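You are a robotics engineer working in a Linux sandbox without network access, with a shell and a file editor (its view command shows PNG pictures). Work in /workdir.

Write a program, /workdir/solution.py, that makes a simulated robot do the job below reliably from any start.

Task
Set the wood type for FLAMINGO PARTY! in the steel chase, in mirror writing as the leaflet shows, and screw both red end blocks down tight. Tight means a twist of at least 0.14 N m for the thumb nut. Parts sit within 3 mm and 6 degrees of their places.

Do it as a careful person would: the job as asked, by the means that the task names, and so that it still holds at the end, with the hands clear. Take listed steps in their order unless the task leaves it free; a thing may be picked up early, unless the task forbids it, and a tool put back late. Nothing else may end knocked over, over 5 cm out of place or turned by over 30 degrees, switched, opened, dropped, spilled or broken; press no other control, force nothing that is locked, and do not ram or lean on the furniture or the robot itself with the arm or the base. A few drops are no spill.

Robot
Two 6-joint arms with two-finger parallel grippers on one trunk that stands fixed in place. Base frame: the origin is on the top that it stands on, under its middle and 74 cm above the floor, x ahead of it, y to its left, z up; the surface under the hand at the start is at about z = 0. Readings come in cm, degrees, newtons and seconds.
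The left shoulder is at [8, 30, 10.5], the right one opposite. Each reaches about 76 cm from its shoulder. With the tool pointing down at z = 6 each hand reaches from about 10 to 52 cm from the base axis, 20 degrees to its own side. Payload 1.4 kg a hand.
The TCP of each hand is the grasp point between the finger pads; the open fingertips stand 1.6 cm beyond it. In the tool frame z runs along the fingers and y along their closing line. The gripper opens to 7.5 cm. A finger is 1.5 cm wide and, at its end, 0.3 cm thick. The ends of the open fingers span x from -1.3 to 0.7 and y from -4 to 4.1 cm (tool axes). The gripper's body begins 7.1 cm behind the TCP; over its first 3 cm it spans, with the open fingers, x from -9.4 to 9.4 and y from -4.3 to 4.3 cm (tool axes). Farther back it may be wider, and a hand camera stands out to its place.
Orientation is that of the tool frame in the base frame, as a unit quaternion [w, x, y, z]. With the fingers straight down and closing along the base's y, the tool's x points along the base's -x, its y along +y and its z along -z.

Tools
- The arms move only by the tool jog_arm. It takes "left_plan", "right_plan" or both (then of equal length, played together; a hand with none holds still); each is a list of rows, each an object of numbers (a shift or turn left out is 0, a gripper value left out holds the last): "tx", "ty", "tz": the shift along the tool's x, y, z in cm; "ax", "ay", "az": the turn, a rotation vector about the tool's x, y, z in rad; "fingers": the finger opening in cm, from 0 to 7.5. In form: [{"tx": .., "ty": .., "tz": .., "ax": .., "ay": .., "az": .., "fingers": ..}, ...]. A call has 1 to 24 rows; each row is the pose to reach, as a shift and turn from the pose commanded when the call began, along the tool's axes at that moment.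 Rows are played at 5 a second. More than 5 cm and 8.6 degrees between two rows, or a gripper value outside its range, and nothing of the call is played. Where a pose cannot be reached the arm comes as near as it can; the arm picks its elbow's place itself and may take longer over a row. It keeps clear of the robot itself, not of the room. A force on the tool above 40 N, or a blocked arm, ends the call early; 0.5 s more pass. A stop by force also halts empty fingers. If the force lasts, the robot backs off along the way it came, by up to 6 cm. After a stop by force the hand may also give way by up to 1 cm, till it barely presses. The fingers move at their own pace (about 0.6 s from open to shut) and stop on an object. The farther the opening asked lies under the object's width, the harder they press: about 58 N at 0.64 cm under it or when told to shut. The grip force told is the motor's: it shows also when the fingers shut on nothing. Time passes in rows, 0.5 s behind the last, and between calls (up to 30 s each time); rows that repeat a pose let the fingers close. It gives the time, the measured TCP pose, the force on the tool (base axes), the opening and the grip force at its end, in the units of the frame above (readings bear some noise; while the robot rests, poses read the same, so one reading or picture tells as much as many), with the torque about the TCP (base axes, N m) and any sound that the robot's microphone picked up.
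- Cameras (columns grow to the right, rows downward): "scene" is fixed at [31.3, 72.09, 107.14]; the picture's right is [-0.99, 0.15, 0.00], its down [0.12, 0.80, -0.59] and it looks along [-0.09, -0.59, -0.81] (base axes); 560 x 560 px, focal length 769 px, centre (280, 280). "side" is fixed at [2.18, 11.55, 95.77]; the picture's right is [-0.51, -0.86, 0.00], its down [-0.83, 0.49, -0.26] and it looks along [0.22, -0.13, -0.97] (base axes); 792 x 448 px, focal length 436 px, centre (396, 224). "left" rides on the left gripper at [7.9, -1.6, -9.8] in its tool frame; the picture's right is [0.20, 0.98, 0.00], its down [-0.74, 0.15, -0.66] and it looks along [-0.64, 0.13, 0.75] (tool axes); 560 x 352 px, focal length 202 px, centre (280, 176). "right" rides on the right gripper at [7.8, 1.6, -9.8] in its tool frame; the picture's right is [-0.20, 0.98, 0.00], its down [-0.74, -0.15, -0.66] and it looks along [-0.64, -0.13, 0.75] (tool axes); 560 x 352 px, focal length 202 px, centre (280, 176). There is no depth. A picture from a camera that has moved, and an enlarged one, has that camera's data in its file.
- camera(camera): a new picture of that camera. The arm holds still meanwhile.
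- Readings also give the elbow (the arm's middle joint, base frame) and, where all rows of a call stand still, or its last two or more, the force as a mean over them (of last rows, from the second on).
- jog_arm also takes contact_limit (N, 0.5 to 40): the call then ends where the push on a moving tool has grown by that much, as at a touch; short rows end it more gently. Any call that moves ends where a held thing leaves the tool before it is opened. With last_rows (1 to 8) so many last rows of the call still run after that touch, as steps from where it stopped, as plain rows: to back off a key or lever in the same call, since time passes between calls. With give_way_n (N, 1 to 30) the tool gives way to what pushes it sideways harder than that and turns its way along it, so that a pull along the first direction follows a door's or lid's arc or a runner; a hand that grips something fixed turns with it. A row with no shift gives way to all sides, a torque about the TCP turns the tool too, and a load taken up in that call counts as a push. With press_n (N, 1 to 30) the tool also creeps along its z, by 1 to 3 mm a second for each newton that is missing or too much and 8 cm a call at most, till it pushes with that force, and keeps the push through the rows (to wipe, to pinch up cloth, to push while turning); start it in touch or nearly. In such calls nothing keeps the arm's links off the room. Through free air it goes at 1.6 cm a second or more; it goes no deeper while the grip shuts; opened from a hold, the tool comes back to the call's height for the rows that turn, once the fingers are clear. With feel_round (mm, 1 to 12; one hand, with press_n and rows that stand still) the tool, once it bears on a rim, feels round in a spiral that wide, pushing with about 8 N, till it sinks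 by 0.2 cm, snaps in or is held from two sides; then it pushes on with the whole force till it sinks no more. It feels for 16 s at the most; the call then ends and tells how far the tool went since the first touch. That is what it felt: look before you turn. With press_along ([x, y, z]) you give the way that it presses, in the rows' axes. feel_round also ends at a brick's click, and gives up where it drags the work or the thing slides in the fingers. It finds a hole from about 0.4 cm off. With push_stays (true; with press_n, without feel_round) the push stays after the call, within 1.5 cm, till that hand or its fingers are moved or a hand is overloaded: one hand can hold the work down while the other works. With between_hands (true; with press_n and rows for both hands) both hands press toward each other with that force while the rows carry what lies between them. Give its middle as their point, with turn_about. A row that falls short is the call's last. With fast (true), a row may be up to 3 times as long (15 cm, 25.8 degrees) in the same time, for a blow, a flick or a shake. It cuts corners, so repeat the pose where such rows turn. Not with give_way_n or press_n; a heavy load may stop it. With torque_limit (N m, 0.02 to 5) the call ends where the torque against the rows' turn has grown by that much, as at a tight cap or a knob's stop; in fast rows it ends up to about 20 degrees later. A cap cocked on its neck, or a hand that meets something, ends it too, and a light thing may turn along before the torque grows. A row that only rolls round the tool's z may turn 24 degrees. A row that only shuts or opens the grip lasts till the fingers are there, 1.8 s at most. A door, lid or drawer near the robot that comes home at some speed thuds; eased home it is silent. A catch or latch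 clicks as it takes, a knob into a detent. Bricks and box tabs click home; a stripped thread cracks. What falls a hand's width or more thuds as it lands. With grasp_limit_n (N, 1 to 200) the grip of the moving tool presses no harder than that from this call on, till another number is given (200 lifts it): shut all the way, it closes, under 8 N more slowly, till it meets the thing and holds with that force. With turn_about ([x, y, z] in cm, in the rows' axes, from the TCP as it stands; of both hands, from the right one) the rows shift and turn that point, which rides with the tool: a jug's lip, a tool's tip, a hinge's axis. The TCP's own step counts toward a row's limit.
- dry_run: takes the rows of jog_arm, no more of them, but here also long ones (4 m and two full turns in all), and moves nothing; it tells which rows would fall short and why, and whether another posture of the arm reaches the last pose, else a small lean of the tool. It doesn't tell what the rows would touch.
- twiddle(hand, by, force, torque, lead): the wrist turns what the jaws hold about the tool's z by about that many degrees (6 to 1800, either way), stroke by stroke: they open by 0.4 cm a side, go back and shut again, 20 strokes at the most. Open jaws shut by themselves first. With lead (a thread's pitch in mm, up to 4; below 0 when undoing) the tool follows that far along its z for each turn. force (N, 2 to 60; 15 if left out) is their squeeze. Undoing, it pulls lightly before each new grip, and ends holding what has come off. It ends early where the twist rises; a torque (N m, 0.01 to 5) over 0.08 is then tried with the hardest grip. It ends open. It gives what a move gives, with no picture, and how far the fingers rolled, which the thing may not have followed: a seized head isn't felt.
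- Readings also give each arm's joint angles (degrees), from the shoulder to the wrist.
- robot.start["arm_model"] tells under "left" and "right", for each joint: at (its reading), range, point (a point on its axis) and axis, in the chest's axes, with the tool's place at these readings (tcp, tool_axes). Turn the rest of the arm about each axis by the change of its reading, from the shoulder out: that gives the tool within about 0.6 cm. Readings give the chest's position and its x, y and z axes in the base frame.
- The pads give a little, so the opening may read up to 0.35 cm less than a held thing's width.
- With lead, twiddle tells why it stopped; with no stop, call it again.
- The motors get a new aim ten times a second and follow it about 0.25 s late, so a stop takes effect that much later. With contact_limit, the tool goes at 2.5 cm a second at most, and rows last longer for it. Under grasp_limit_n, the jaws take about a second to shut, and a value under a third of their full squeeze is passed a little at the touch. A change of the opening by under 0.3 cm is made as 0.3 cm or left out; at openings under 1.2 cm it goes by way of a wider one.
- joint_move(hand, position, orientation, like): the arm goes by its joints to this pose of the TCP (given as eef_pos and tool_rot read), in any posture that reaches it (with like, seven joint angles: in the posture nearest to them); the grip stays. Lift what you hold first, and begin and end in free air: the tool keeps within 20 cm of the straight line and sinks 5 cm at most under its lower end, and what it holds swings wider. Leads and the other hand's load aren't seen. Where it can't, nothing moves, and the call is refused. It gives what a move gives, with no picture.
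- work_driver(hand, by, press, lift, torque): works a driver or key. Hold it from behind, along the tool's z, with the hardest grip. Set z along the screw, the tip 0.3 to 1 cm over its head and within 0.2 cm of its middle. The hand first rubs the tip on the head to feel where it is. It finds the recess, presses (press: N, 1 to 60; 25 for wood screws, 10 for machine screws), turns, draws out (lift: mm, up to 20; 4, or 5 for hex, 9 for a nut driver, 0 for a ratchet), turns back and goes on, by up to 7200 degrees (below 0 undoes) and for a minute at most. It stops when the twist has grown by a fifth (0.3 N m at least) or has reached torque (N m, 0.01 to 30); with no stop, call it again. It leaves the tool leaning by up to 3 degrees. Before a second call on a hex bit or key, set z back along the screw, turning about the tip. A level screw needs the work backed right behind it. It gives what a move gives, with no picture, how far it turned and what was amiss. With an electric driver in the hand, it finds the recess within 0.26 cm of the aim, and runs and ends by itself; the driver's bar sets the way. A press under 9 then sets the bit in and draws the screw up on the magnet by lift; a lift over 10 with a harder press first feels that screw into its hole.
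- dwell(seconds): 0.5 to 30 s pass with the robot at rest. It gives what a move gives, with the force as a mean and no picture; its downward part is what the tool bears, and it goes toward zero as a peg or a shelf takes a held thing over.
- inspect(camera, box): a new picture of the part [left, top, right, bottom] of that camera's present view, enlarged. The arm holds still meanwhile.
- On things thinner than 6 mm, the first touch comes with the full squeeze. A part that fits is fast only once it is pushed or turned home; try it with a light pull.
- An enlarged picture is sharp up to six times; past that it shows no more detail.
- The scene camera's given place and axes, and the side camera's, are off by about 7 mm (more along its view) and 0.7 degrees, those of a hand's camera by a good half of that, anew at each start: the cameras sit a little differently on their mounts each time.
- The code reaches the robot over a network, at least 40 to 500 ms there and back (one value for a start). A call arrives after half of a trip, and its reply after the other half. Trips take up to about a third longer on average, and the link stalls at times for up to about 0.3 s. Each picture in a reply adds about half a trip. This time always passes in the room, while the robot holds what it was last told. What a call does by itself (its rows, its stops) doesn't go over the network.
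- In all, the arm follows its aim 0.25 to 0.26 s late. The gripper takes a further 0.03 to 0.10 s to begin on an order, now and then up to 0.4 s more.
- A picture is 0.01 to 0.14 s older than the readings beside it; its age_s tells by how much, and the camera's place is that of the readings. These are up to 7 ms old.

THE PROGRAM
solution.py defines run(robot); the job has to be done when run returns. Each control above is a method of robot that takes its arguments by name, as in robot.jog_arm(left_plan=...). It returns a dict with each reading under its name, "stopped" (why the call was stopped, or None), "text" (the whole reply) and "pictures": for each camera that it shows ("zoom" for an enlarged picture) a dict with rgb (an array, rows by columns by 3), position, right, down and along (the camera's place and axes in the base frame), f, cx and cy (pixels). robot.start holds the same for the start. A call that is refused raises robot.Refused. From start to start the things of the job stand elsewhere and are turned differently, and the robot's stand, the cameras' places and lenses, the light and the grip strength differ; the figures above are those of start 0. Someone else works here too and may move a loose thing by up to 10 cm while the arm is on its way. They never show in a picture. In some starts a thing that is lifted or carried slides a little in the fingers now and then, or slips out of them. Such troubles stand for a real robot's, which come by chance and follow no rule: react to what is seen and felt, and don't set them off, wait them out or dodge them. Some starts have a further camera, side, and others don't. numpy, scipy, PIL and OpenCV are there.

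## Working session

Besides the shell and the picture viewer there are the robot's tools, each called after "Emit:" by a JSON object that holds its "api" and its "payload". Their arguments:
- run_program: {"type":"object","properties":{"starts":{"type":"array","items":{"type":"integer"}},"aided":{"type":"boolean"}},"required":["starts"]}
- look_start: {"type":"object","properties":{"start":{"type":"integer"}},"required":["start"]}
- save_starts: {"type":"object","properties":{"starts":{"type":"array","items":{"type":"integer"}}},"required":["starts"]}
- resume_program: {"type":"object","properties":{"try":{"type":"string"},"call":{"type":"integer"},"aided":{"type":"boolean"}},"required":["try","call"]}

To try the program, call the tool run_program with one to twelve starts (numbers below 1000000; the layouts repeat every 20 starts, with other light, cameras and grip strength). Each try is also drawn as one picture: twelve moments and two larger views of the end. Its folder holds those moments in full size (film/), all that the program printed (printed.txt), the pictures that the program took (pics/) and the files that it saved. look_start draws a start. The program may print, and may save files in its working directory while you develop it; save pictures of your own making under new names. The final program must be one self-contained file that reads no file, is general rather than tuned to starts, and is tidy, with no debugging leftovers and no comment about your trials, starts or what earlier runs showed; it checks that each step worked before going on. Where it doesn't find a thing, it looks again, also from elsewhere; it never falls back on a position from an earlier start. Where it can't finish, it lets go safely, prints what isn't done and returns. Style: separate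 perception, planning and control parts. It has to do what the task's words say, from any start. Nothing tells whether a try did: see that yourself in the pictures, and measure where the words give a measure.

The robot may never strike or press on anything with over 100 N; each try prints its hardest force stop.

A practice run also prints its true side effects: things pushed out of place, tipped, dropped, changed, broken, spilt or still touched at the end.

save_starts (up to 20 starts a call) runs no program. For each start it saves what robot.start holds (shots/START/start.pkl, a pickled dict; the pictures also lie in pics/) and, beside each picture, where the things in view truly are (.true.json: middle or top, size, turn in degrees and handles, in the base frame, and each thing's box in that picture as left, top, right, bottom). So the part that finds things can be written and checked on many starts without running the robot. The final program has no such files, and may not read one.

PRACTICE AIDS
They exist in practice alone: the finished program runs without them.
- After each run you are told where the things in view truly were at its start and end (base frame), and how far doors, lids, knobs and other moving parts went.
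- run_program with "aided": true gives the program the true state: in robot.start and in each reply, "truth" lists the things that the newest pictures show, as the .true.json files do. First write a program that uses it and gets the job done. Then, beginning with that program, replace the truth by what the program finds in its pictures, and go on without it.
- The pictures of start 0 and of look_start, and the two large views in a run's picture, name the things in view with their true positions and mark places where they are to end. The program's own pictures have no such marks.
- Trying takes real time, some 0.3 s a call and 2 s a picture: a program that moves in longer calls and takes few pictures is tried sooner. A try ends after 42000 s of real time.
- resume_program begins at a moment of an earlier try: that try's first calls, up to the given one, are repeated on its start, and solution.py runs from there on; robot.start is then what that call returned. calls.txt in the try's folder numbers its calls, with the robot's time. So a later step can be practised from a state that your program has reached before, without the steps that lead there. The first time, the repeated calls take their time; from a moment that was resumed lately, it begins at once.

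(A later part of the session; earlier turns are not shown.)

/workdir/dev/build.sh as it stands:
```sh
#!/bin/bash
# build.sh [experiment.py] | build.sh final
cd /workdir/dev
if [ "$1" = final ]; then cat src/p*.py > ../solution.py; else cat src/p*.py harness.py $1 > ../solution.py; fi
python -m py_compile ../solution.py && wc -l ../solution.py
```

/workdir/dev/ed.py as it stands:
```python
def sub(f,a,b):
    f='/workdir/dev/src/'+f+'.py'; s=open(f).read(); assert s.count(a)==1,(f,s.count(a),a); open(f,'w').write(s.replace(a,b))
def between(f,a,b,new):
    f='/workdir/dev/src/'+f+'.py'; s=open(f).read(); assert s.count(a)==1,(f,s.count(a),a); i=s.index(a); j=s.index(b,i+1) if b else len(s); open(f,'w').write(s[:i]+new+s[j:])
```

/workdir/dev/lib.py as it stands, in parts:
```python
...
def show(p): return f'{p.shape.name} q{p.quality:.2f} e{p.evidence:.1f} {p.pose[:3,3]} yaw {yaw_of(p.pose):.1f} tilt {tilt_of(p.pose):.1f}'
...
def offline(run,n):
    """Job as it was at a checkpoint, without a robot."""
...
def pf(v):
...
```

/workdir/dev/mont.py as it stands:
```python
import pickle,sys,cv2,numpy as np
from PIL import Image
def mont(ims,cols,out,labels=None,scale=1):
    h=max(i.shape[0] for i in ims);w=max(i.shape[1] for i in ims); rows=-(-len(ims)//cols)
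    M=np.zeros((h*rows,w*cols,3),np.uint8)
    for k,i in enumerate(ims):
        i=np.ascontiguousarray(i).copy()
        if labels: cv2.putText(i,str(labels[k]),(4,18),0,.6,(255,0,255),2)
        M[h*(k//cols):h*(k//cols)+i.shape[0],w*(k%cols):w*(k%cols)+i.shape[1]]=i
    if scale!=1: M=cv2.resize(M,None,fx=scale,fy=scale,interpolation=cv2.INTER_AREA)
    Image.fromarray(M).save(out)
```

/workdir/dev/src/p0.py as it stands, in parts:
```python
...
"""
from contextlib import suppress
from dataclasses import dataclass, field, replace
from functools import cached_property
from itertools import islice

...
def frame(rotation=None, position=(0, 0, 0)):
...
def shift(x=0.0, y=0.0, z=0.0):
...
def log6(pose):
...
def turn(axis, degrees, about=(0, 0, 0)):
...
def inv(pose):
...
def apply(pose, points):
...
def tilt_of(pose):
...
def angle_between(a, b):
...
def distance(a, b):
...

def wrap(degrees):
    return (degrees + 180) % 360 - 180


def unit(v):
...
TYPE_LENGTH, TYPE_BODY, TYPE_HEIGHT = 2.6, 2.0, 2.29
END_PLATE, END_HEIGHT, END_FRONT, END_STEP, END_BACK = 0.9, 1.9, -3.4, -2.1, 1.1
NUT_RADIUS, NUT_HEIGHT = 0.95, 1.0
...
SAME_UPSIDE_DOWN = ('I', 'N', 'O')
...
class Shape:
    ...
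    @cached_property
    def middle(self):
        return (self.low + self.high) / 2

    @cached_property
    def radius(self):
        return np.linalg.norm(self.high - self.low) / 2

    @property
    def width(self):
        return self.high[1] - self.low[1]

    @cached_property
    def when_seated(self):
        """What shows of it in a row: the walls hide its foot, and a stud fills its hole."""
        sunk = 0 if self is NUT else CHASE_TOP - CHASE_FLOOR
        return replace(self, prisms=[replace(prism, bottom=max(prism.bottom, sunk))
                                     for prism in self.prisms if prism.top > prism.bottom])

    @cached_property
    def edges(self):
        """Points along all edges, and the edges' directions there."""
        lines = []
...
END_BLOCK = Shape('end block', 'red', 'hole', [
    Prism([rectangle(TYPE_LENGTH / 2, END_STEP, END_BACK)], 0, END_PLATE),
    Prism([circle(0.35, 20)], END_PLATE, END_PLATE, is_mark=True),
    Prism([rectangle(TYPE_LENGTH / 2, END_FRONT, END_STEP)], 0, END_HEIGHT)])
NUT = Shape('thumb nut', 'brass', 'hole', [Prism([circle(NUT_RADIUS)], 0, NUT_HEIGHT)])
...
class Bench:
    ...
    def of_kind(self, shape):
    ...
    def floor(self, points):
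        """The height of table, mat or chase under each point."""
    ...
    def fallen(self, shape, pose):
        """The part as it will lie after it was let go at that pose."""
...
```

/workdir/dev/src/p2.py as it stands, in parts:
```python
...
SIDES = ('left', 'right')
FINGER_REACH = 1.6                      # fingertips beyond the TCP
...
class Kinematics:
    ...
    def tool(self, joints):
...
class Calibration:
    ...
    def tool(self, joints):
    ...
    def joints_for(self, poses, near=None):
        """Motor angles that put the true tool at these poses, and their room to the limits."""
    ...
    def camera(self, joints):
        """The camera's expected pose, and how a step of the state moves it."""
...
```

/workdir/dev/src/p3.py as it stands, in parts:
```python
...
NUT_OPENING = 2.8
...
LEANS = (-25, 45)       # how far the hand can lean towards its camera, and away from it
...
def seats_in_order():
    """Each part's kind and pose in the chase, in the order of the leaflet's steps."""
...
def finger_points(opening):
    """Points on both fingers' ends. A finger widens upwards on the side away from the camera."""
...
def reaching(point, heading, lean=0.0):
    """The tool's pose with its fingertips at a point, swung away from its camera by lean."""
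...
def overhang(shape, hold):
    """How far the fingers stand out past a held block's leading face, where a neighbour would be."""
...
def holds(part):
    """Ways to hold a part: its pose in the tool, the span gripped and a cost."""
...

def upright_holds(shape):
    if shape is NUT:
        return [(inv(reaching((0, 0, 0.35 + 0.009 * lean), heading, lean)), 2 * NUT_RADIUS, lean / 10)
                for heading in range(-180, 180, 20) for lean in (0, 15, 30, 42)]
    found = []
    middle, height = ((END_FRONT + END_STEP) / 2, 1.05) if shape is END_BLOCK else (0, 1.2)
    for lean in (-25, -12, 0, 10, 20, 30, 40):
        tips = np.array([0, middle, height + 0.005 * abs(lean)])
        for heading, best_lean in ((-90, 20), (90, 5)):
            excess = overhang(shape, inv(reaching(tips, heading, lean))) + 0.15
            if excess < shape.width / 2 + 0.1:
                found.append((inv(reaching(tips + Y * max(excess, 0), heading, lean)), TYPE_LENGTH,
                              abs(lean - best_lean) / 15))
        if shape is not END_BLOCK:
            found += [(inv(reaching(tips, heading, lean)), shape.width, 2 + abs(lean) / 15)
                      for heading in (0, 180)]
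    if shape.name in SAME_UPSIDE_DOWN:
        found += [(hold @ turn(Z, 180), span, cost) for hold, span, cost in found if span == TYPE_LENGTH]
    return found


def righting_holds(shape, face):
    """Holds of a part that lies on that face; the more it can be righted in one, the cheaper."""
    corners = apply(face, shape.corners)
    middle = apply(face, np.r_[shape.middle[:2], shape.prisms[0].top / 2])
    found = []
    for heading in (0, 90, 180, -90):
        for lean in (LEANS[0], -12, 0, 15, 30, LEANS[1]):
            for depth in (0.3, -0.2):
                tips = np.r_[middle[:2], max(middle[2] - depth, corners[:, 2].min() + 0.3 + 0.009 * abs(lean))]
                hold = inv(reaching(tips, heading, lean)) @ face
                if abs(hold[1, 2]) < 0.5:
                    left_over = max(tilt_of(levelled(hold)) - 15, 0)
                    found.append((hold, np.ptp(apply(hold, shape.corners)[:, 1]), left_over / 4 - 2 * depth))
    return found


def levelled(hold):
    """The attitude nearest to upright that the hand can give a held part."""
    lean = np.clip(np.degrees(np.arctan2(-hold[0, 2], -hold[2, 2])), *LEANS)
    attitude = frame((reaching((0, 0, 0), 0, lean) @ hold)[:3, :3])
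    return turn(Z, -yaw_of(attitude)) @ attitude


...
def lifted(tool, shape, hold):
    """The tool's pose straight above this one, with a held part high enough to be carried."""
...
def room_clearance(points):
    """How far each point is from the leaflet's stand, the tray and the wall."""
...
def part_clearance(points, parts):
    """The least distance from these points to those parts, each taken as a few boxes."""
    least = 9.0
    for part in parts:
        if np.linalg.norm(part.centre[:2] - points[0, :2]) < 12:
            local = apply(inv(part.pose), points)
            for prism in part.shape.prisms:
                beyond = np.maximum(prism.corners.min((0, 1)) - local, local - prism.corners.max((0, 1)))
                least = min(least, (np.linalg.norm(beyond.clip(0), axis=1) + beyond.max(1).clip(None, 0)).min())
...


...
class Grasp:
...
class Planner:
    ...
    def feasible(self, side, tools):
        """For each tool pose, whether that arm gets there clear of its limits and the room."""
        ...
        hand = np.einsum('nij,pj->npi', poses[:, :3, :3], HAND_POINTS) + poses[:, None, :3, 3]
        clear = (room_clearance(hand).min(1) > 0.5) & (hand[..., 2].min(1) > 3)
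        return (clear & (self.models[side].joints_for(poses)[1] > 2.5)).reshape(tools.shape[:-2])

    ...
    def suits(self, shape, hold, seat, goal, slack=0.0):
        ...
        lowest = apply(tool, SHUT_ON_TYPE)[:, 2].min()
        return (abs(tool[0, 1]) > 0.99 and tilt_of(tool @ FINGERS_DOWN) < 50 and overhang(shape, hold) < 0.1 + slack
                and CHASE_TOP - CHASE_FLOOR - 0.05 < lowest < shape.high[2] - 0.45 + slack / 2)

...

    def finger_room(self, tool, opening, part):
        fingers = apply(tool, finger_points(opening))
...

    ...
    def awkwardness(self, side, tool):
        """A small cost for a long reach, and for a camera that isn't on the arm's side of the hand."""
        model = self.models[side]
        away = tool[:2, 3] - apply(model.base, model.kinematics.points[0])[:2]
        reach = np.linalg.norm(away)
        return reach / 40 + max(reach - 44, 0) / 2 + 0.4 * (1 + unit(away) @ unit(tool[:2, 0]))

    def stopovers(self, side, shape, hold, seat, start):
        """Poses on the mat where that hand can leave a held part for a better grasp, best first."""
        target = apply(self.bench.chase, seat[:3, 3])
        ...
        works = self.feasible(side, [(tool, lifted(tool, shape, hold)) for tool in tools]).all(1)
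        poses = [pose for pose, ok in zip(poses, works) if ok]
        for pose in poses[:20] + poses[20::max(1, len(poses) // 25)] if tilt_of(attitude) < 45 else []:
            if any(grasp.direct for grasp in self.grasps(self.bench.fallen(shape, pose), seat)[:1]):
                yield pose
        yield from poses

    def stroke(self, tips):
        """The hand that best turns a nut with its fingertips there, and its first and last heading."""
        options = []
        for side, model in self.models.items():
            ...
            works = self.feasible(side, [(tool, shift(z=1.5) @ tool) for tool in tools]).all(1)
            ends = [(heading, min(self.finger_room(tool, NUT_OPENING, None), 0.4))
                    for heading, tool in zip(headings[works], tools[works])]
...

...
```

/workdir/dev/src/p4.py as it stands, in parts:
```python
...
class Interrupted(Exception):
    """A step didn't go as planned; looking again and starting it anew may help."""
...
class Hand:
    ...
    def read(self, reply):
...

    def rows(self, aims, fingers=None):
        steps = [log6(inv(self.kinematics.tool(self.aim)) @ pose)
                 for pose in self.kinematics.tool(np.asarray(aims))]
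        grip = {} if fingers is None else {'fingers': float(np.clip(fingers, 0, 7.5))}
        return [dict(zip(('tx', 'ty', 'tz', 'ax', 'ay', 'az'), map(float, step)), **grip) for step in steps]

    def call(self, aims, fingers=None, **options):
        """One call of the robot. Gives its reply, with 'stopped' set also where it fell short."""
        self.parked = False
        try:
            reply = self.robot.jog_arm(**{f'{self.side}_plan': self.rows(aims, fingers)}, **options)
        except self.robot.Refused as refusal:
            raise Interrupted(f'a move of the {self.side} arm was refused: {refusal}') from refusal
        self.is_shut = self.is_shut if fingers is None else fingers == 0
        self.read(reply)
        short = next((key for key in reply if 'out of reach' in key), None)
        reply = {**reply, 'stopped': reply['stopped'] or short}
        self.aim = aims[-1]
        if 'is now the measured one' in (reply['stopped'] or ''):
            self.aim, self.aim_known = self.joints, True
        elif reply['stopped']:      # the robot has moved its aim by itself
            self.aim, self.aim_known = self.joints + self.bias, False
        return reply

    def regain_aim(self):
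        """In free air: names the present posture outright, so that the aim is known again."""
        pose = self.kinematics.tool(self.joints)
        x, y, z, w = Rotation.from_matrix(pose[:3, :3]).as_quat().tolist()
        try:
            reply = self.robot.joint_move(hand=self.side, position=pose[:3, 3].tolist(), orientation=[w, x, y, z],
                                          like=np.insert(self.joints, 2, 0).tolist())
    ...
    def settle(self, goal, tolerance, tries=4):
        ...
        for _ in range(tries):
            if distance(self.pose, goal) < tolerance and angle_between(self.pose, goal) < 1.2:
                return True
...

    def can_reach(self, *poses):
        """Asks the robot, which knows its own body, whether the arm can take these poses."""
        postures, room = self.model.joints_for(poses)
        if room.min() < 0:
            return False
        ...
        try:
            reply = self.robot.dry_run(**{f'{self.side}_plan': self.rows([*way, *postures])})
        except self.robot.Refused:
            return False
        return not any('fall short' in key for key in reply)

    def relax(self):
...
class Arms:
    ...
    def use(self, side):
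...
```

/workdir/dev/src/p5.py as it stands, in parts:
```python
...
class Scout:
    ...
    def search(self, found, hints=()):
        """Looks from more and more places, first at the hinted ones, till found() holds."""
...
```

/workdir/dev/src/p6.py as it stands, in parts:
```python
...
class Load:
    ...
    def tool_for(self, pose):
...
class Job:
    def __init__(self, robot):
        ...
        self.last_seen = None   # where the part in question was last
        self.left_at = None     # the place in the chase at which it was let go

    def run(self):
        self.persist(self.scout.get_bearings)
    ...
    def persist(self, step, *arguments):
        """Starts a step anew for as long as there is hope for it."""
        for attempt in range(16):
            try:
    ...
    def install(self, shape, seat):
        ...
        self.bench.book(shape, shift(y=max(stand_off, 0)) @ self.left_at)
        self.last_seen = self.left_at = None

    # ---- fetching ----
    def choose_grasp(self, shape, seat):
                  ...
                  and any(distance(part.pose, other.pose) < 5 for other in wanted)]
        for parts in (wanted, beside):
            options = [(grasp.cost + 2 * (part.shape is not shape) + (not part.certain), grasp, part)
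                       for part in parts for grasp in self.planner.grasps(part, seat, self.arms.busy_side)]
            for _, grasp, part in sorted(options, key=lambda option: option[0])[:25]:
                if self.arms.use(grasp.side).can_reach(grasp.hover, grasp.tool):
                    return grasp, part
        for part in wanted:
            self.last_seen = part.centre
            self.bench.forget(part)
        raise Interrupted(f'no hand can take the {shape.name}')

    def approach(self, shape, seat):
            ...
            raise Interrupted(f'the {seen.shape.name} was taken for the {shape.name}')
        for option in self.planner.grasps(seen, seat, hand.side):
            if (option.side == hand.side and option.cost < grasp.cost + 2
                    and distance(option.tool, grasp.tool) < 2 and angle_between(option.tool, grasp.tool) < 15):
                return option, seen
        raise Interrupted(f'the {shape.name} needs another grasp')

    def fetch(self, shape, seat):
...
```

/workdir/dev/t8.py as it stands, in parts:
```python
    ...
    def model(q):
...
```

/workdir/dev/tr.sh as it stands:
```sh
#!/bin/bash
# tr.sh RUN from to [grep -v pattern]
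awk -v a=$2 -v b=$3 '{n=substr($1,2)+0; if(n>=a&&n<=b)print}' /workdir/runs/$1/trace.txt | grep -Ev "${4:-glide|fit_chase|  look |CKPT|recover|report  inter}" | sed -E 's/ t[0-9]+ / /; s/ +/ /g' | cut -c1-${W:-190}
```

```bash
cd /workdir/runs; for d in */; do [ -f $d/trace.txt ] && { a=$(grep -c '! jog_arm.*held thing left' $d/trace.txt); b=$(grep -c ' fetch .*None' $d/trace.txt); [ $b -gt 0 ] && echo -n "$d $a/$b; "; }; done; cd ../dev; echo; W=200 ./tr.sh 017_start8 168 218 'fit_chase|CKPT|glide|  look |recover|grip'; W=230 ./tr.sh 017_start9 200 222 'fit_chase|CKPT|glide|  look |recover|grip'; W=230 ./tr.sh 017_start9 305 340 'fit_chase|CKPT|glide|  look |recover|grip'
```

```text
007_start2/ 0/5; 007_start5/ 0/6; 013_start1/ 0/24; 013_start18/ 0/30; 013_start3/ 0/24; 013_start7/ 0/13; 017_start4/ 0/10; 017_start6/ 1/2; 017_start8/ 0/12; 017_start9/ 2/12; 
#169 fit_seated -> <I q0.89 [-2.44 -1.23 0.63 y-0.8 t0.9]>
#169 check_seat I -> <I q0.89 [-2.44 -1.23 0.63 y-0.8 t0.9]>
#169 install I [2.70 -1.56 0.42 y0.0 t0.0] -> None
#169 find N None -> None
#172 choose_grasp N [2.70 -0.05 0.42 y0.0 t0.0] -> (G(right c1.5 d1 o4.0 [-2.46 -27.09 2.80 y-90.2 t20.2]) <N q0.89 [-2.46 -27.69 -0.00 y179.7 t0.2]>)
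#175 identify -> <N q0.96 [-2.50 -27.74 0.01 y0.0 t0.1]>
#179 fetch N [2.70 -0.05 0.42 y0.0 t0.0] -> None
#180 ! dry_run None {'right hand would fall short': 'row 6 (row 6: joint 6 at its end (1 is at the shoulder); short by 3.3 cm and 193.0 degrees; another posture of the arm reaches the last pose)'}
#180 bring_to_seat RAISED Interrupted("the N doesn't go into its place as it is held")
#185 fit_held -> <N q0.89 [-1.77 -16.08 3.50 y-0.1 t0.2]>
#189 put_aside [2.70 -0.05 0.42 y0.0 t0.0] -> None
#189 find N [ -1.98 -16.01 0. ] -> None
#190 ! dry_run None {'right hand would fall short': 'row 6, 7 (row 6: joint 6 at its end (1 is at the shoulder); short by 1.3 cm and 169.0 degrees; another posture of the arm reaches the last pose)'}
#191 choose_grasp N [2.70 -0.05 0.42 y0.0 t0.0] -> (G(right c1.3 d1 o4.0 [-2.00 -15.40 2.80 y-90.0 t20.0]) <N q1.00 [-2.00 -16.00 0.00 y0.0 t0.0]>)
#194 identify -> <N q0.96 [-1.96 -16.07 0.01 y-179.9 t0.1]>
#201 fetch N [2.70 -0.05 0.42 y0.0 t0.0] -> None
#202 ! dry_run None {'right hand would fall short': 'row 6 (row 6: joint 6 at its end (1 is at the shoulder); short by 2.2 cm and 194.0 degrees; another posture of the arm reaches the last pose)'}
#202 bring_to_seat RAISED Interrupted("the N doesn't go into its place as it is held")
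#204 ! dry_run None {'right hand would fall short': 'row 6, 7 (row 6: joint 6 at its end (1 is at the shoulder); short by 1.3 cm and 169.0 degrees; another posture of the arm reaches the last pose)'}
#205 ! dry_run None {'right hand would fall short': 'row 6, 7 (row 6: joint 6 at its end (1 is at the shoulder); short by 2.1 cm and 181.0 degrees; another posture of the arm reaches the last pose)'}
#206 ! dry_run None {'right hand would fall short': 'row 6, 7 (row 6: joint 6 at its end (1 is at the shoulder); short by 1.1 cm and 170.0 degrees; another posture of the arm reaches the last pose)'}
#207 ! dry_run None {'right hand would fall short': 'row 6, 7 (row 6: joint 6 at its end (1 is at the shoulder); short by 1.3 cm and 173.0 degrees; another posture of the arm reaches the last pose)'}
#211 fit_held -> <N q0.87 [-2.16 -16.19 3.44 y-29.6 t1.0]>
#215 put_aside [2.70 -0.05 0.42 y0.0 t0.0] -> None
#215 find N [ -2. -16.09 -0.02] -> None
#216 choose_grasp N [2.70 -0.05 0.42 y0.0 t0.0] -> (G(right c0.8 d1 o4.0 [-2.30 -16.52 2.80 y60.0 t20.0]) <N q1.00 [-2.00 -16.00 0.00 y-30.0 t0.0]>)
#200 recognise -> <A q0.86 [-19.49 -29.34 -0.60 y12.7 t0.0]>
#201 recognise_fallen -> <balloon? q-0.34 [14.42 -3.33 1.11 y-67.0 t77.5]>
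#201 recognise -> <balloon? q-0.34 [14.42 -3.33 1.11 y-67.0 t77.5]>
#201 recognise_fallen -> <thumb nut? q0.46 [14.34 -2.26 0.51 y81.6 t47.6]>
#201 recognise -> <thumb nut? q0.46 [14.34 -2.26 0.51 y81.6 t47.6]>
#201 find N [ -2.07 -21.38 3.67] -> None
#202 choose_grasp N [2.70 -0.05 0.42 y0.0 t0.0] -> (G(right c10.6 d0 o4.0 [-5.21 -20.04 1.99 y-26.4 t30.0]) <N? q0.92 [-3.60 -20.84 0.90 y63.7 t90.0]>)
#205 recognise_fallen -> <N? q0.94 [-3.56 -20.86 0.88 y-116.3 t90.0]>
#205 recognise -> <N? q0.94 [-3.56 -20.86 0.88 y-116.3 t90.0]>
#205 identify -> <N? q0.94 [-3.56 -20.86 0.88 y-116.3 t90.0]>
#210 fetch N [2.70 -0.05 0.42 y0.0 t0.0] -> None
#210 bring_to_seat RAISED Interrupted("the N doesn't go into its place as it is held")
#216 fit_held -> <N q0.80 [-3.80 -16.80 3.87 y0.0 t35.3]>
#220 put_aside [2.70 -0.05 0.42 y0.0 t0.0] -> None
#220 find N [ -3.97 -16.78 0.53] -> None
#221 ! dry_run None {'right hand would fall short': 'row 6, 7 (row 6: joint 6 at its end (1 is at the shoulder); short by 1.0 cm and 150.0 degrees; another posture of the arm reaches the last pose)'}
#222 ! dry_run None {'right hand would fall short': 'row 6, 7 (row 6: joint 6 at its end (1 is at the shoulder); short by 1.2 cm and 154.0 degrees; another posture of the arm reaches the last pose)'}
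#306 identify -> <flamingo q0.96 [-2.52 27.67 0.01 y-0.2 t0.3]>
#313 fetch flamingo [-2.70 -8.38 0.42 y0.0 t0.0] -> None
#315 ! jog_arm stopped in row 5 (left hand): the held thing left the tool; the commanded pose is now the measured one {}
#315 travel RAISED Interrupted('the left arm was stopped: stopped in row 5 (left hand): the held thing left the tool; the commanded pose is now the measured one')
#321 recognise_fallen -> <flamingo? q0.95 [-0.02 22.86 1.49 y178.2 t53.4]>
#321 recognise -> <flamingo? q0.95 [-0.02 22.86 1.49 y178.2 t53.4]>
#321 look_at [ 0.74 13.58 4.93] -> True
#321 find flamingo [ 0.74 13.58 4.93] -> None
#321 choose_grasp RAISED Interrupted('no hand can take the flamingo')
#325 recognise_fallen -> <flamingo? q0.98 [0.49 22.27 1.03 y179.9 t89.9]>
#325 recognise -> <flamingo? q0.98 [0.49 22.27 1.03 y179.9 t89.9]>
#325 look_at [ 0.7 23.43 0.8 ] -> True
#325 find flamingo [ 0.7 23.43 0.8 ] -> None
#326 choose_grasp flamingo [-2.70 -8.38 0.42 y0.0 t0.0] -> (G(left c7.0 d0 o4.0 [0.49 23.95 2.17 y89.8 t25.1]) <flamingo? q0.98 [0.49 22.27 1.03 y179.9 t89.9]>)
#330 recognise_fallen -> <flamingo? q0.99 [0.49 22.25 1.04 y-179.7 t89.6]>
#330 recognise -> <flamingo? q0.99 [0.49 22.25 1.04 y-179.7 t89.6]>
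#330 identify -> <flamingo? q0.99 [0.49 22.25 1.04 y-179.7 t89.6]>
#336 fetch flamingo [-2.70 -8.38 0.42 y0.0 t0.0] -> None
#336 bring_to_seat RAISED Interrupted("the flamingo doesn't go into its place as it is held")
#338 put_aside RAISED GiveUp('there is no place to put the flamingo down')
#339 put_aside RAISED GiveUp('there is no place to put the flamingo down')
```

```bash
cd /workdir/dev; cp -r src src_bak3; python - <<'E'
from ed import *
between('p2','LEANS = (-25, 45)','def seats_in_order','''LEANS = (-40, 45)       # how far the fingers can be swung towards the hand's camera, and away from it
FINGERS_DOWN = frame(np.diag([-1.0, 1.0, -1.0]))
HAND_POINTS = np.array([(x, y, z) for outline, ys in (
    (((-9.4, -7.1), (-5, -7.1), (-0.5, -7.1)), np.linspace(-5, 5, 7)),                  # rail
    (((7.0, -10.4), (8.5, -8.9), (9.3, -9.7), (10.1, -10.5)), np.linspace(-3, 3, 5)),   # camera
    (((-13, -14), (-13, -20), (-8, -27)), (-3.5, 3.5)))                                 # wrist
    for x, z in outline for y in ys])


''')
between('p2','def finger_points','SHUT_ON_TYPE','''def finger_points(opening):
    """Points on both fingers. A finger widens upwards on the side away from the camera."""
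    return np.array([(x, sign * (opening / 2 + thickness), FINGER_REACH - up)
                     for up in np.r_[np.arange(0, 2.9, 0.2), np.arange(3.4, 8.7, 0.65)]
                     for x in np.linspace(-0.6 - up, 0.65, min(3 + round(2 * up), 8))
                     for thickness in (0, 0.3 + 0.3 * up) for sign in (-1, 1)])


''')
E
cat > t35.py <<'E'
from lib import *
import re
res=pickle.load(open('../runs/018_start4/res.pkl','rb'))
rs=np.arange(19.8,5.9,-0.6); P=np.vstack([HAND_POINTS,finger_points(4)])
for z in (0.6,4.4):
  for lean in (-45,-35,-25,-12,0,20,40):
    line=[]
    for hd in (0,22,45,68,90,112,-45,-90):
        s=res[z,lean,hd]; n=int(re.search(r'\d+',s).group())
        if 'body' not in s or n==1: line.append('    -    '); continue
        q=apply(reaching((rs[n-1]+0.3,0,z),hd,lean),P); r=np.hypot(q[:,0],q[:,1]); i=r.argmin()
        line.append('%4.1f@%4.1f'%(r[i],q[i,2]))
    print(z,'%3d'%lean,' '.join(line))
E
python t35.py
```

```text
0.6 -45  6.7@ 1.1  5.9@ 1.1  5.5@14.3  5.5@14.3  4.4@ 9.9  4.5@ 9.9  8.8@14.3  9.8@ 9.9
0.6 -35  6.6@14.1  5.6@14.1  5.1@14.1  5.2@14.1  4.1@10.3  5.7@10.3  6.9@14.1  9.4@10.3
0.6 -25  6.7@13.4  5.5@13.4  5.3@13.4  4.0@10.4  5.7@10.4  6.3@ 6.6  5.9@13.4  8.7@10.4
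0.6 -12  6.9@12.0  5.2@12.0  5.3@12.0  4.6@10.0  6.8@10.0  6.6@ 8.2  5.3@12.0  8.5@10.0
0.6   0  7.0@10.2  5.5@10.2  5.0@ 9.3  5.4@ 9.3  7.7@ 9.3  7.1@ 9.3  5.6@ 9.3  9.3@ 9.3
0.6  20     -         -      3.1@ 7.2  6.4@ 7.2  7.6@10.3     -      4.8@ 7.2  7.0@10.3
0.6  40     -         -         -      9.3@ 4.4     -         -      4.6@ 4.4     -    
4.4 -45     -         -      5.5@18.1  4.9@18.1  5.4@13.7  6.2@13.7  9.4@18.1  8.6@13.7
4.4 -35  7.6@17.9  5.0@17.9  3.9@17.9  4.6@17.9  5.3@14.1  7.5@ 8.9  6.9@17.9  8.2@14.1
4.4 -25  5.7@17.2  3.8@17.2  3.0@17.2  4.6@14.2  5.7@14.2  7.1@10.4  5.9@17.2  7.5@14.2
4.4 -12  5.0@15.8  3.4@15.8  3.9@15.8  4.6@13.8  6.8@13.8  7.1@12.0  4.8@15.8  6.8@13.8
4.4   0  5.5@14.0  4.3@14.0  3.3@13.1  5.4@13.1  7.7@13.1  6.5@13.1  4.4@13.1  8.2@13.1
4.4  20  6.6@13.8  4.6@13.8  3.7@11.0  6.9@11.0  6.4@14.1     -      3.1@11.0  7.0@14.1
4.4  40     -         -      4.6@ 8.2  7.7@14.0     -         -      4.6@ 8.2     -    Traceback (most recent call last):
  File "<stdin>", line 2, in <module>
  File "/workdir/dev/ed.py", line 4, in between
    f='/workdir/dev/src/'+f+'.py'; s=open(f).read(); assert s.count(a)==1,(f,s.count(a),a); i=s.index(a); j=s.index(b,i+1) if b else len(s); open(f,'w').write(s[:i]+new+s[j:])
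                                                            ^^^^^^^^^^^^^
AssertionError: ('/workdir/dev/src/p2.py', 0, 'LEANS = (-25, 45)')
```

```bash
cd /workdir/dev; python - <<'E'
from ed import *
between('p3','LEANS = (-25, 45)','def seats_in_order','''LEANS = (-40, 45)       # how far the fingers can be swung towards the hand's camera, and away from it
FINGERS_DOWN = frame(np.diag([-1.0, 1.0, -1.0]))
HAND_POINTS = np.array([(x, y, z) for outline, ys in (
    (((-9.4, -7.1), (-5, -7.1), (-0.5, -7.1)), np.linspace(-5, 5, 7)),                  # rail
    (((7.0, -10.4), (8.5, -8.9), (9.3, -9.7), (10.1, -10.5)), np.linspace(-3, 3, 5)),   # camera
    (((-13, -14), (-13, -20), (-8, -27)), (-3.5, 3.5)))                                 # wrist
    for x, z in outline for y in ys])


''')
between('p3','def finger_points','SHUT_ON_TYPE','''def finger_points(opening):
    """Points on both fingers. A finger widens upwards on the side away from the camera."""
    return np.array([(x, sign * (opening / 2 + thickness), FINGER_REACH - up)
                     for up in np.r_[np.arange(0, 2.9, 0.2), np.arange(3.4, 8.7, 0.65)]
                     for x in np.linspace(-0.6 - up, 0.65, min(3 + round(2 * up), 8))
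                     for thickness in (0, 0.3 + 0.3 * up) for sign in (-1, 1)])


''')
E
python t35.py
```

```text
0.6 -45  6.7@ 1.1  5.9@ 1.1  5.7@ 1.1  6.4@ 1.1  6.3@ 3.9  5.6@ 7.1  9.2@ 1.1 11.8@ 6.2
0.6 -35  6.8@16.3  6.7@16.3  6.3@16.3  6.0@16.3  6.5@ 5.9  5.9@ 7.4  8.1@16.3 11.3@ 8.0
0.6 -25  6.5@15.8  6.4@15.8  6.2@15.8  5.6@14.8  7.5@ 8.7  6.4@ 8.3  6.8@15.8 10.3@ 8.7
0.6 -12  6.1@14.5  5.5@14.5  5.9@14.5  7.3@13.8  7.5@ 9.1  7.6@ 8.3  5.9@14.5  9.3@ 9.1
0.6   0  5.8@12.7  5.5@12.7  5.7@11.1  7.6@ 9.2  7.3@ 9.3  8.1@ 9.3  6.1@11.9  9.1@ 9.3
0.6  20     -         -      6.0@ 9.5  7.2@ 8.5  8.6@ 9.9     -      7.0@ 9.5  8.0@ 9.9
0.6  40     -         -         -      9.8@ 7.6     -         -      7.0@ 6.8     -    
4.4 -45     -         -      5.7@ 4.9  5.8@ 4.9  7.4@ 8.2  7.1@10.9  9.8@ 4.9 10.7@ 9.6
4.4 -35  8.0@20.1  6.2@20.1  5.2@20.1  5.4@20.1  7.6@10.8  7.5@11.2  8.1@20.1 10.2@11.8
4.4 -25  5.3@19.6  4.6@19.6  3.8@19.6  6.2@18.6  7.5@12.5  7.6@12.1  6.8@19.6  9.1@12.5
4.4 -12  3.7@18.3  3.7@18.3  4.4@18.3  7.3@17.6  7.5@12.9  8.2@12.1  5.4@18.3  7.5@12.9
4.4   0  4.0@16.5  4.3@16.5  4.4@16.4  7.6@13.0  7.3@13.1  7.5@13.1  5.3@14.9  7.9@13.1
4.4  20  5.9@12.3  5.1@12.3  6.3@13.3  7.8@12.3  7.4@13.7     -      6.0@13.3  8.0@13.7
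4.4  40     -         -      7.0@10.6  8.1@11.4     -         -      7.0@10.6     -    
```

```bash
cd /workdir/dev; python - <<'E'
from ed import *
sub('p2','''    @property
    def mount(self):''','''    @property
    def foot(self):
        """Where the arm stands."""
        return apply(self.base, self.kinematics.points[0])[:2]

    @property
    def mount(self):''')
s=open('src/p3.py').read().replace('apply(model.base, model.kinematics.points[0])[:2]','model.foot'); open('src/p3.py','w').write(s)
sub('p3','''        model = self.models[side]
        shoulder = apply(model.base, model.kinematics.points[0])
        sign = 1 if side == 'left' else -1
        aside = sign * np.clip(39 - sign * shoulder[1], 0, 20)
        heading = np.degrees(np.arcsin(aside / 24))
        return reaching((shoulder[0] + np.sqrt(24 ** 2 - aside ** 2), shoulder[1] + aside, 9.5), heading)
''','''        x, y = self.models[side].foot
        sign = 1 if side == 'left' else -1
        aside = sign * np.clip(39 - sign * y, 0, 20)
        return reaching((x + np.sqrt(24 ** 2 - aside ** 2), y + aside, 9.5), np.degrees(np.arcsin(aside / 24)))
''')
sub('p3','''        model = self.models[side]
        away = point[:2] - model.foot
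''','''        away = point[:2] - self.models[side].foot
''')
between('p3','def upright_holds','def levelled','''def upright_holds(shape):
    if shape is NUT:
        return [(inv(reaching((0, 0, 0.35 + 0.009 * abs(lean)), heading, lean)), 2 * NUT_RADIUS, abs(lean) / 10)
                for heading in range(-180, 180, 20) for lean in (-30, 0, 15, 30, 42)]
    found = []
    middle, height = ((END_FRONT + END_STEP) / 2, 1.05) if shape is END_BLOCK else (0, 1.2)
    for lean in (LEANS[0], -33, -25, -12, 0, 10, 20, 30, 40):
        tips = np.array([0, middle, height + 0.005 * abs(lean)])
        for heading, best_lean in ((-90, 20), (90, 5)):
            excess = overhang(shape, inv(reaching(tips, heading, lean))) + 0.15
            back = excess if 0 < excess < shape.width / 2 + 0.1 else 0
            found.append((inv(reaching(tips + Y * back, heading, lean)), TYPE_LENGTH, abs(lean - best_lean) / 15))
        if shape is not END_BLOCK:
            found += [(inv(reaching(tips, heading, lean)), shape.width, 2 + abs(lean) / 15)
                      for heading in (0, 180)]
    if shape.name in SAME_UPSIDE_DOWN:
        found += [(hold @ turn(Z, 180), span, cost) for hold, span, cost in found if span == TYPE_LENGTH]
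    return found


def righting_holds(shape, face):
    """Holds of a part that lies on that face; the more it can be righted in one, the cheaper."""
    corners = apply(face, shape.corners)
    middle = apply(face, np.r_[shape.middle[:2], shape.prisms[0].top / 2])
    found = []
    for heading in (0, 90, 180, -90):
        for lean in (LEANS[0], -25, -12, 0, 15, 30, LEANS[1]):
            for depth in (0.3, -0.2):
                tips = np.r_[middle[:2], max(middle[2] - depth, corners[:, 2].min() + 0.3 + 0.009 * abs(lean))]
                hold = inv(reaching(tips, heading, lean)) @ face
                if abs(hold[1, 2]) < 0.5:
                    left_over = max(tilt_of(levelled(hold)) - 15, 0)
                    found.append((hold, span_of(shape, hold), left_over / 4 + abs(lean) / 40 - 2 * depth))
    return found


def span_of(shape, hold):
    """How wide a held part is between the pads."""
    return np.ptp(apply(hold, shape.corners)[:, 1])


''')
sub('p3','points[0, :2]) < 12:','points[0, :2]) < 16:')
sub('p3','(hand[..., 2].min(1) > 3)','(hand[..., 2].min(1) > 0.6)')
sub('p3','''        return (abs(tool[0, 1]) > 0.99 and tilt_of(tool @ FINGERS_DOWN) < 50 and overhang(shape, hold) < 0.1 + slack
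''','''        return (abs(tool[0, 1]) > 0.99 and apply(tool, HAND_POINTS)[:, 2].min() > 3.5 - slack
                and overhang(shape, hold) < 0.1 + slack
''')
between('p3','    def finger_room','    def stopovers','''    def hand_room(self, tool, opening, part=None):
        """How far the hand stays from everything but that part. Its body needs more room."""
        others = [other for other in self.bench.parts() if other is not part]
        least = 9.0
        for points, margin in ((finger_points(opening), 0), (HAND_POINTS, 0.4)):
            points = apply(tool, points)
            above_floor = (points[:, 2] - self.bench.floor(points)).min() - margin - 0.1
            least = min(least, part_clearance(points, others) - margin, room_clearance(points).min(),
                        9 if above_floor > 0 else above_floor)
        return least

    def grasps(self, part, seat, busy_side=None):
        """All feasible grasps of a loose part, the best first."""
        shape, found = part.shape, []
        options = holds(part)
        tools = [part.pose @ inv(hold) for hold, _, _ in options]
        ways = [(tool, lifted(tool, shape, hold)) for tool, (hold, _, _) in zip(tools, options)]
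        for side in SIDES:
            chosen = np.flatnonzero(self.feasible(side, ways).all(1))
            all_goals = self.goals(side, shape, [options[i][0] for i in chosen], seat)
            for i, goals in zip(chosen, all_goals):
                hold, span, cost = options[i]
                room, opening = max((min(self.hand_room(tools[i], span + 2 * gap, part), gap), span + 2 * gap)
                                    for gap in (0.25, 0.45, 0.7))
                if room < 0.05:
                    continue
                cost += 12 * max(0.45 - room, 0) + 0.5 * (side != busy_side) + self.awkwardness(side, tools[i])
                cost += min((angle_between(goal, part.pose) / 180 for goal in goals), default=5.5)
                found.append(Grasp(side, hold, *ways[i], span, opening, cost, bool(goals)))
        return sorted(found, key=lambda grasp: grasp.cost)

    def awkwardness(self, side, tool):
        """A cost for a long reach, for a hand close to its own arm, and for a camera on the far side."""
        foot = self.models[side].foot
        away = tool[:2, 3] - foot
        reach = np.linalg.norm(away)
        nearest = np.linalg.norm(apply(tool, HAND_POINTS)[:, :2] - foot, axis=1).min()
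        return (reach / 40 + max(reach - 44, 0) / 2 + 1.5 * max(9.5 - nearest, 0)
                + 0.4 * (1 + unit(away) @ unit(tool[:2, 0])))

''')
between('p3','        poses = [pose for pose, ok in zip(poses, works) if ok]','    def stroke','''        poses = [pose for pose, ok in zip(poses, works) if ok]
        likely = poses[:20] + poses[20::max(1, len(poses) // 40)] if tilt_of(attitude) < 45 else []
        for candidates in (likely, poses):
            for pose in candidates:
                if self.hand_room(pose @ inv(hold), span_of(shape, hold) + 1.4) > 0.3 and (candidates is poses or any(
                        grasp.direct for grasp in self.grasps(self.bench.fallen(shape, pose), seat)[:1])):
                    yield pose

''')
sub('p3','self.finger_room(tool, NUT_OPENING, None)','self.hand_room(tool, NUT_OPENING)')

between('p4','    def rows','    def regain_aim','''    def rows(self, aims, fingers=None):
        steps = [log6(inv(self.kinematics.tool(self.aim)) @ pose)
                 for pose in self.kinematics.tool(np.asarray(aims))]
        for before, step in zip(steps, steps[1:]):
            if np.linalg.norm(step[3:] - before[3:]) > np.pi:     # past half a turn, keep on the same way round
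                step[3:] -= 2 * np.pi * unit(step[3:])
        grip = {} if fingers is None else {'fingers': float(np.clip(fingers, 0, 7.5))}
        return [dict(zip(('tx', 'ty', 'tz', 'ax', 'ay', 'az'), map(float, step)), **grip) for step in steps]

    def call(self, aims, fingers=None, **options):
        """One call of the robot. Gives its reply, with 'stopped' set also where it ended far short."""
        self.parked = False
        try:
            reply = self.robot.jog_arm(**{f'{self.side}_plan': self.rows(aims, fingers)}, **options)
        except self.robot.Refused as refusal:
            raise Interrupted(f'a move of the {self.side} arm was refused: {refusal}') from refusal
        self.is_shut = self.is_shut if fingers is None else fingers == 0
        self.read(reply)
        self.aim, stopped = aims[-1], reply['stopped']
        if any('out of reach' in key for key in reply):
            self.aim_known = False
            if np.abs(self.aim - self.bias - self.joints).max() > 2:
                stopped = stopped or 'out of reach'
        if 'is now the measured one' in (stopped or ''):
            self.aim, self.aim_known = self.joints, True
        elif stopped:       # the robot has moved its aim by itself
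            self.aim, self.aim_known = self.joints + self.bias, False
        return {**reply, 'stopped': stopped}

''')
sub('p4','''    def can_reach(self, *poses):
        """Asks the robot, which knows its own body, whether the arm can take these poses."""
        postures, room = self.model.joints_for(poses)
''','''    def can_reach(self, *poses, margin=0.5):
        """Asks the robot, which knows its own body, whether the arm can take these poses."""
        inwards = shift(*margin * unit(self.model.foot - poses[-1][:2, 3]))
        postures, room = self.model.joints_for([inwards @ pose for pose in poses])
''')
sub('p4',"self.rows([*way, *postures])})","self.rows([*way, *postures])})")
sub('p4','''        return not any('fall short' in key for key in reply)
''','''        short = next((value for key, value in reply.items() if 'fall short' in key), '')
        return all(int(row) <= len(way) for row in re.findall(r'\\d+', short.split('(')[0]))
''')
sub('p0','from contextlib','import re\nfrom contextlib')
sub('p6','''        self.left_at = None     # the place in the chase at which it was let go
''','''        self.left_at = None     # the place in the chase at which it was let go
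        self.tried = []         # the tool poses in which it was to be taken
''')
sub('p6','''        self.last_seen = self.left_at = None
''','''        self.last_seen, self.left_at, self.tried = None, None, []
''')
between('p6','        for parts in (wanted, beside):','        for part in wanted:','''        for parts in (wanted, beside):
            options = [(grasp.cost + 2 * (part.shape is not shape) + (not part.certain)
                        + 2 * sum(is_near(tool, grasp.tool, 1.5, 6) for tool in self.tried), grasp, part)
                       for part in parts for grasp in self.planner.grasps(part, seat, self.arms.busy_side)]
            options = sorted(options, key=lambda option: option[0])[:25]
            for margin, (_, grasp, part) in product((0.5, 0), options):
                if self.arms.use(grasp.side).can_reach(grasp.hover, grasp.tool, margin=margin):
                    self.tried.append(grasp.tool)
                    return grasp, part
''')
sub('p6','''        for option in self.planner.grasps(seen, seat, hand.side):
            if (option.side == hand.side and option.cost < grasp.cost + 2
                    and distance(option.tool, grasp.tool) < 2 and angle_between(option.tool, grasp.tool) < 15):
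                return option, seen
        raise Interrupted(f'the {shape.name} needs another grasp')
''','''        options = [option for option in self.planner.grasps(seen, seat, hand.side) if option.side == hand.side
                   and option.cost < grasp.cost + 2 and is_near(option.tool, grasp.tool, 2, 15)]
        if not options:
            raise Interrupted(f'the {shape.name} needs another grasp')
        return min(options, key=lambda option: option.cost + angle_between(option.tool, grasp.tool) / 3), seen
''')
sub('p0','from itertools import islice','from itertools import islice, product')
sub('p0','''def wrap(degrees):''','''def is_near(a, b, cm, degrees):
    return distance(a, b) < cm and angle_between(a, b) < degrees


def wrap(degrees):''')
sub('p4','distance(self.pose, goal) < tolerance and angle_between(self.pose, goal) < 1.2','is_near(self.pose, goal, tolerance, 1.2)')
sub('p6','for attempt in range(16):','for attempt in range(24):')
E
grep -n "finger_room" src/* harness.py; cat > t33.py <<'E'
from lib import *
for r,n in (('017_start6',70),('017_start9',336)):
    j,seat=offline(r,n); l=j.load; P=j.planner; t=time.time()
    for q in islice(P.stopovers(l.hand.side,l.shape,l.hold,seat,l.pose[:3,3]),2): print(r,pf(q),pf(l.tool_for(q)),time.time()-t)
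for r,n in (('017_start6',61),('017_start9',325),('017_start4',300),('017_start8',340),('017_start8',170)):
    j,seat=offline(r,n); P=j.planner; shape=seats_in_order()[len(j.bench.seated)][0]
    for p in j.bench.of_kind(shape):
        t=time.time(); G=P.grasps(p,seat); print(r,show(p),len(G),'%.1fs'%(time.time()-t))
        for g in G[:4]: print('   ',g.side,'%.1f'%g.cost,g.direct,pf(g.tool),'%.1f'%g.opening)
E
python t33.py
```

```text
017_start6 [3.80 -9.66 0.27 y30.0 t20.0] [3.54 -9.20 2.26 y-60.0 t45.0] 0.49536752700805664
017_start6 [3.80 -7.66 0.27 y30.0 t20.0] [3.54 -7.20 2.26 y-60.0 t45.0] 0.6734151840209961
017_start9 [-0.19 21.66 0.35 y-30.0 t19.9] [-0.44 21.23 2.24 y60.0 t45.0] 0.668522834777832
017_start9 [1.81 19.66 0.35 y-30.0 t19.9] [1.56 19.23 2.24 y60.0 t45.0] 0.8514516353607178
017_start8 A q0.90 e8.3 [-16.04 -31.15  -0.35] yaw 0.2 tilt 15.7 21 0.2s
    right 7.9 True [-16.80 -30.80 2.36 y88.6 t20.0] 4.0
    right 8.7 True [-16.79 -30.45 2.31 y86.7 t29.6] 4.0
    right 10.9 False [-16.80 -30.62 2.36 y-91.1 t18.8] 4.0
    right 11.7 True [-16.79 -31.13 2.34 y90.2 t15.7] 4.0
017_start8 balloon q0.82 e8.5 [-17.19  26.53   1.32] yaw 11.7 tilt 156.4 23 0.2s
    left 26.8 False [-16.46 25.86 1.62 y-38.1 t21.3] 3.1
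    left 27.8 False [-16.66 25.91 2.08 y-38.1 t21.3] 3.1
    right 32.5 False [-16.36 25.78 1.57 y142.4 t25.8] 3.1
    right 32.7 False [-16.46 25.86 1.62 y-38.1 t21.3] 3.1
017_start8 N q0.89 e5.8 [ -2.46 -27.69  -0.  ] yaw 179.7 tilt 0.2 41 0.2s
    right 1.6 True [-2.46 -28.28 2.80 y89.7 t19.8] 4.0
    right 1.9 True [-2.46 -27.69 2.80 y89.7 t0.2] 4.0
    right 1.9 True [-2.46 -27.94 2.82 y89.7 t9.8] 4.0
    right 2.5 True [-2.46 -27.09 2.80 y-90.2 t20.2] 4.0
```

```bash
cd /workdir/dev; ./build.sh e0.py
```

```text
2332 ../solution.py
```

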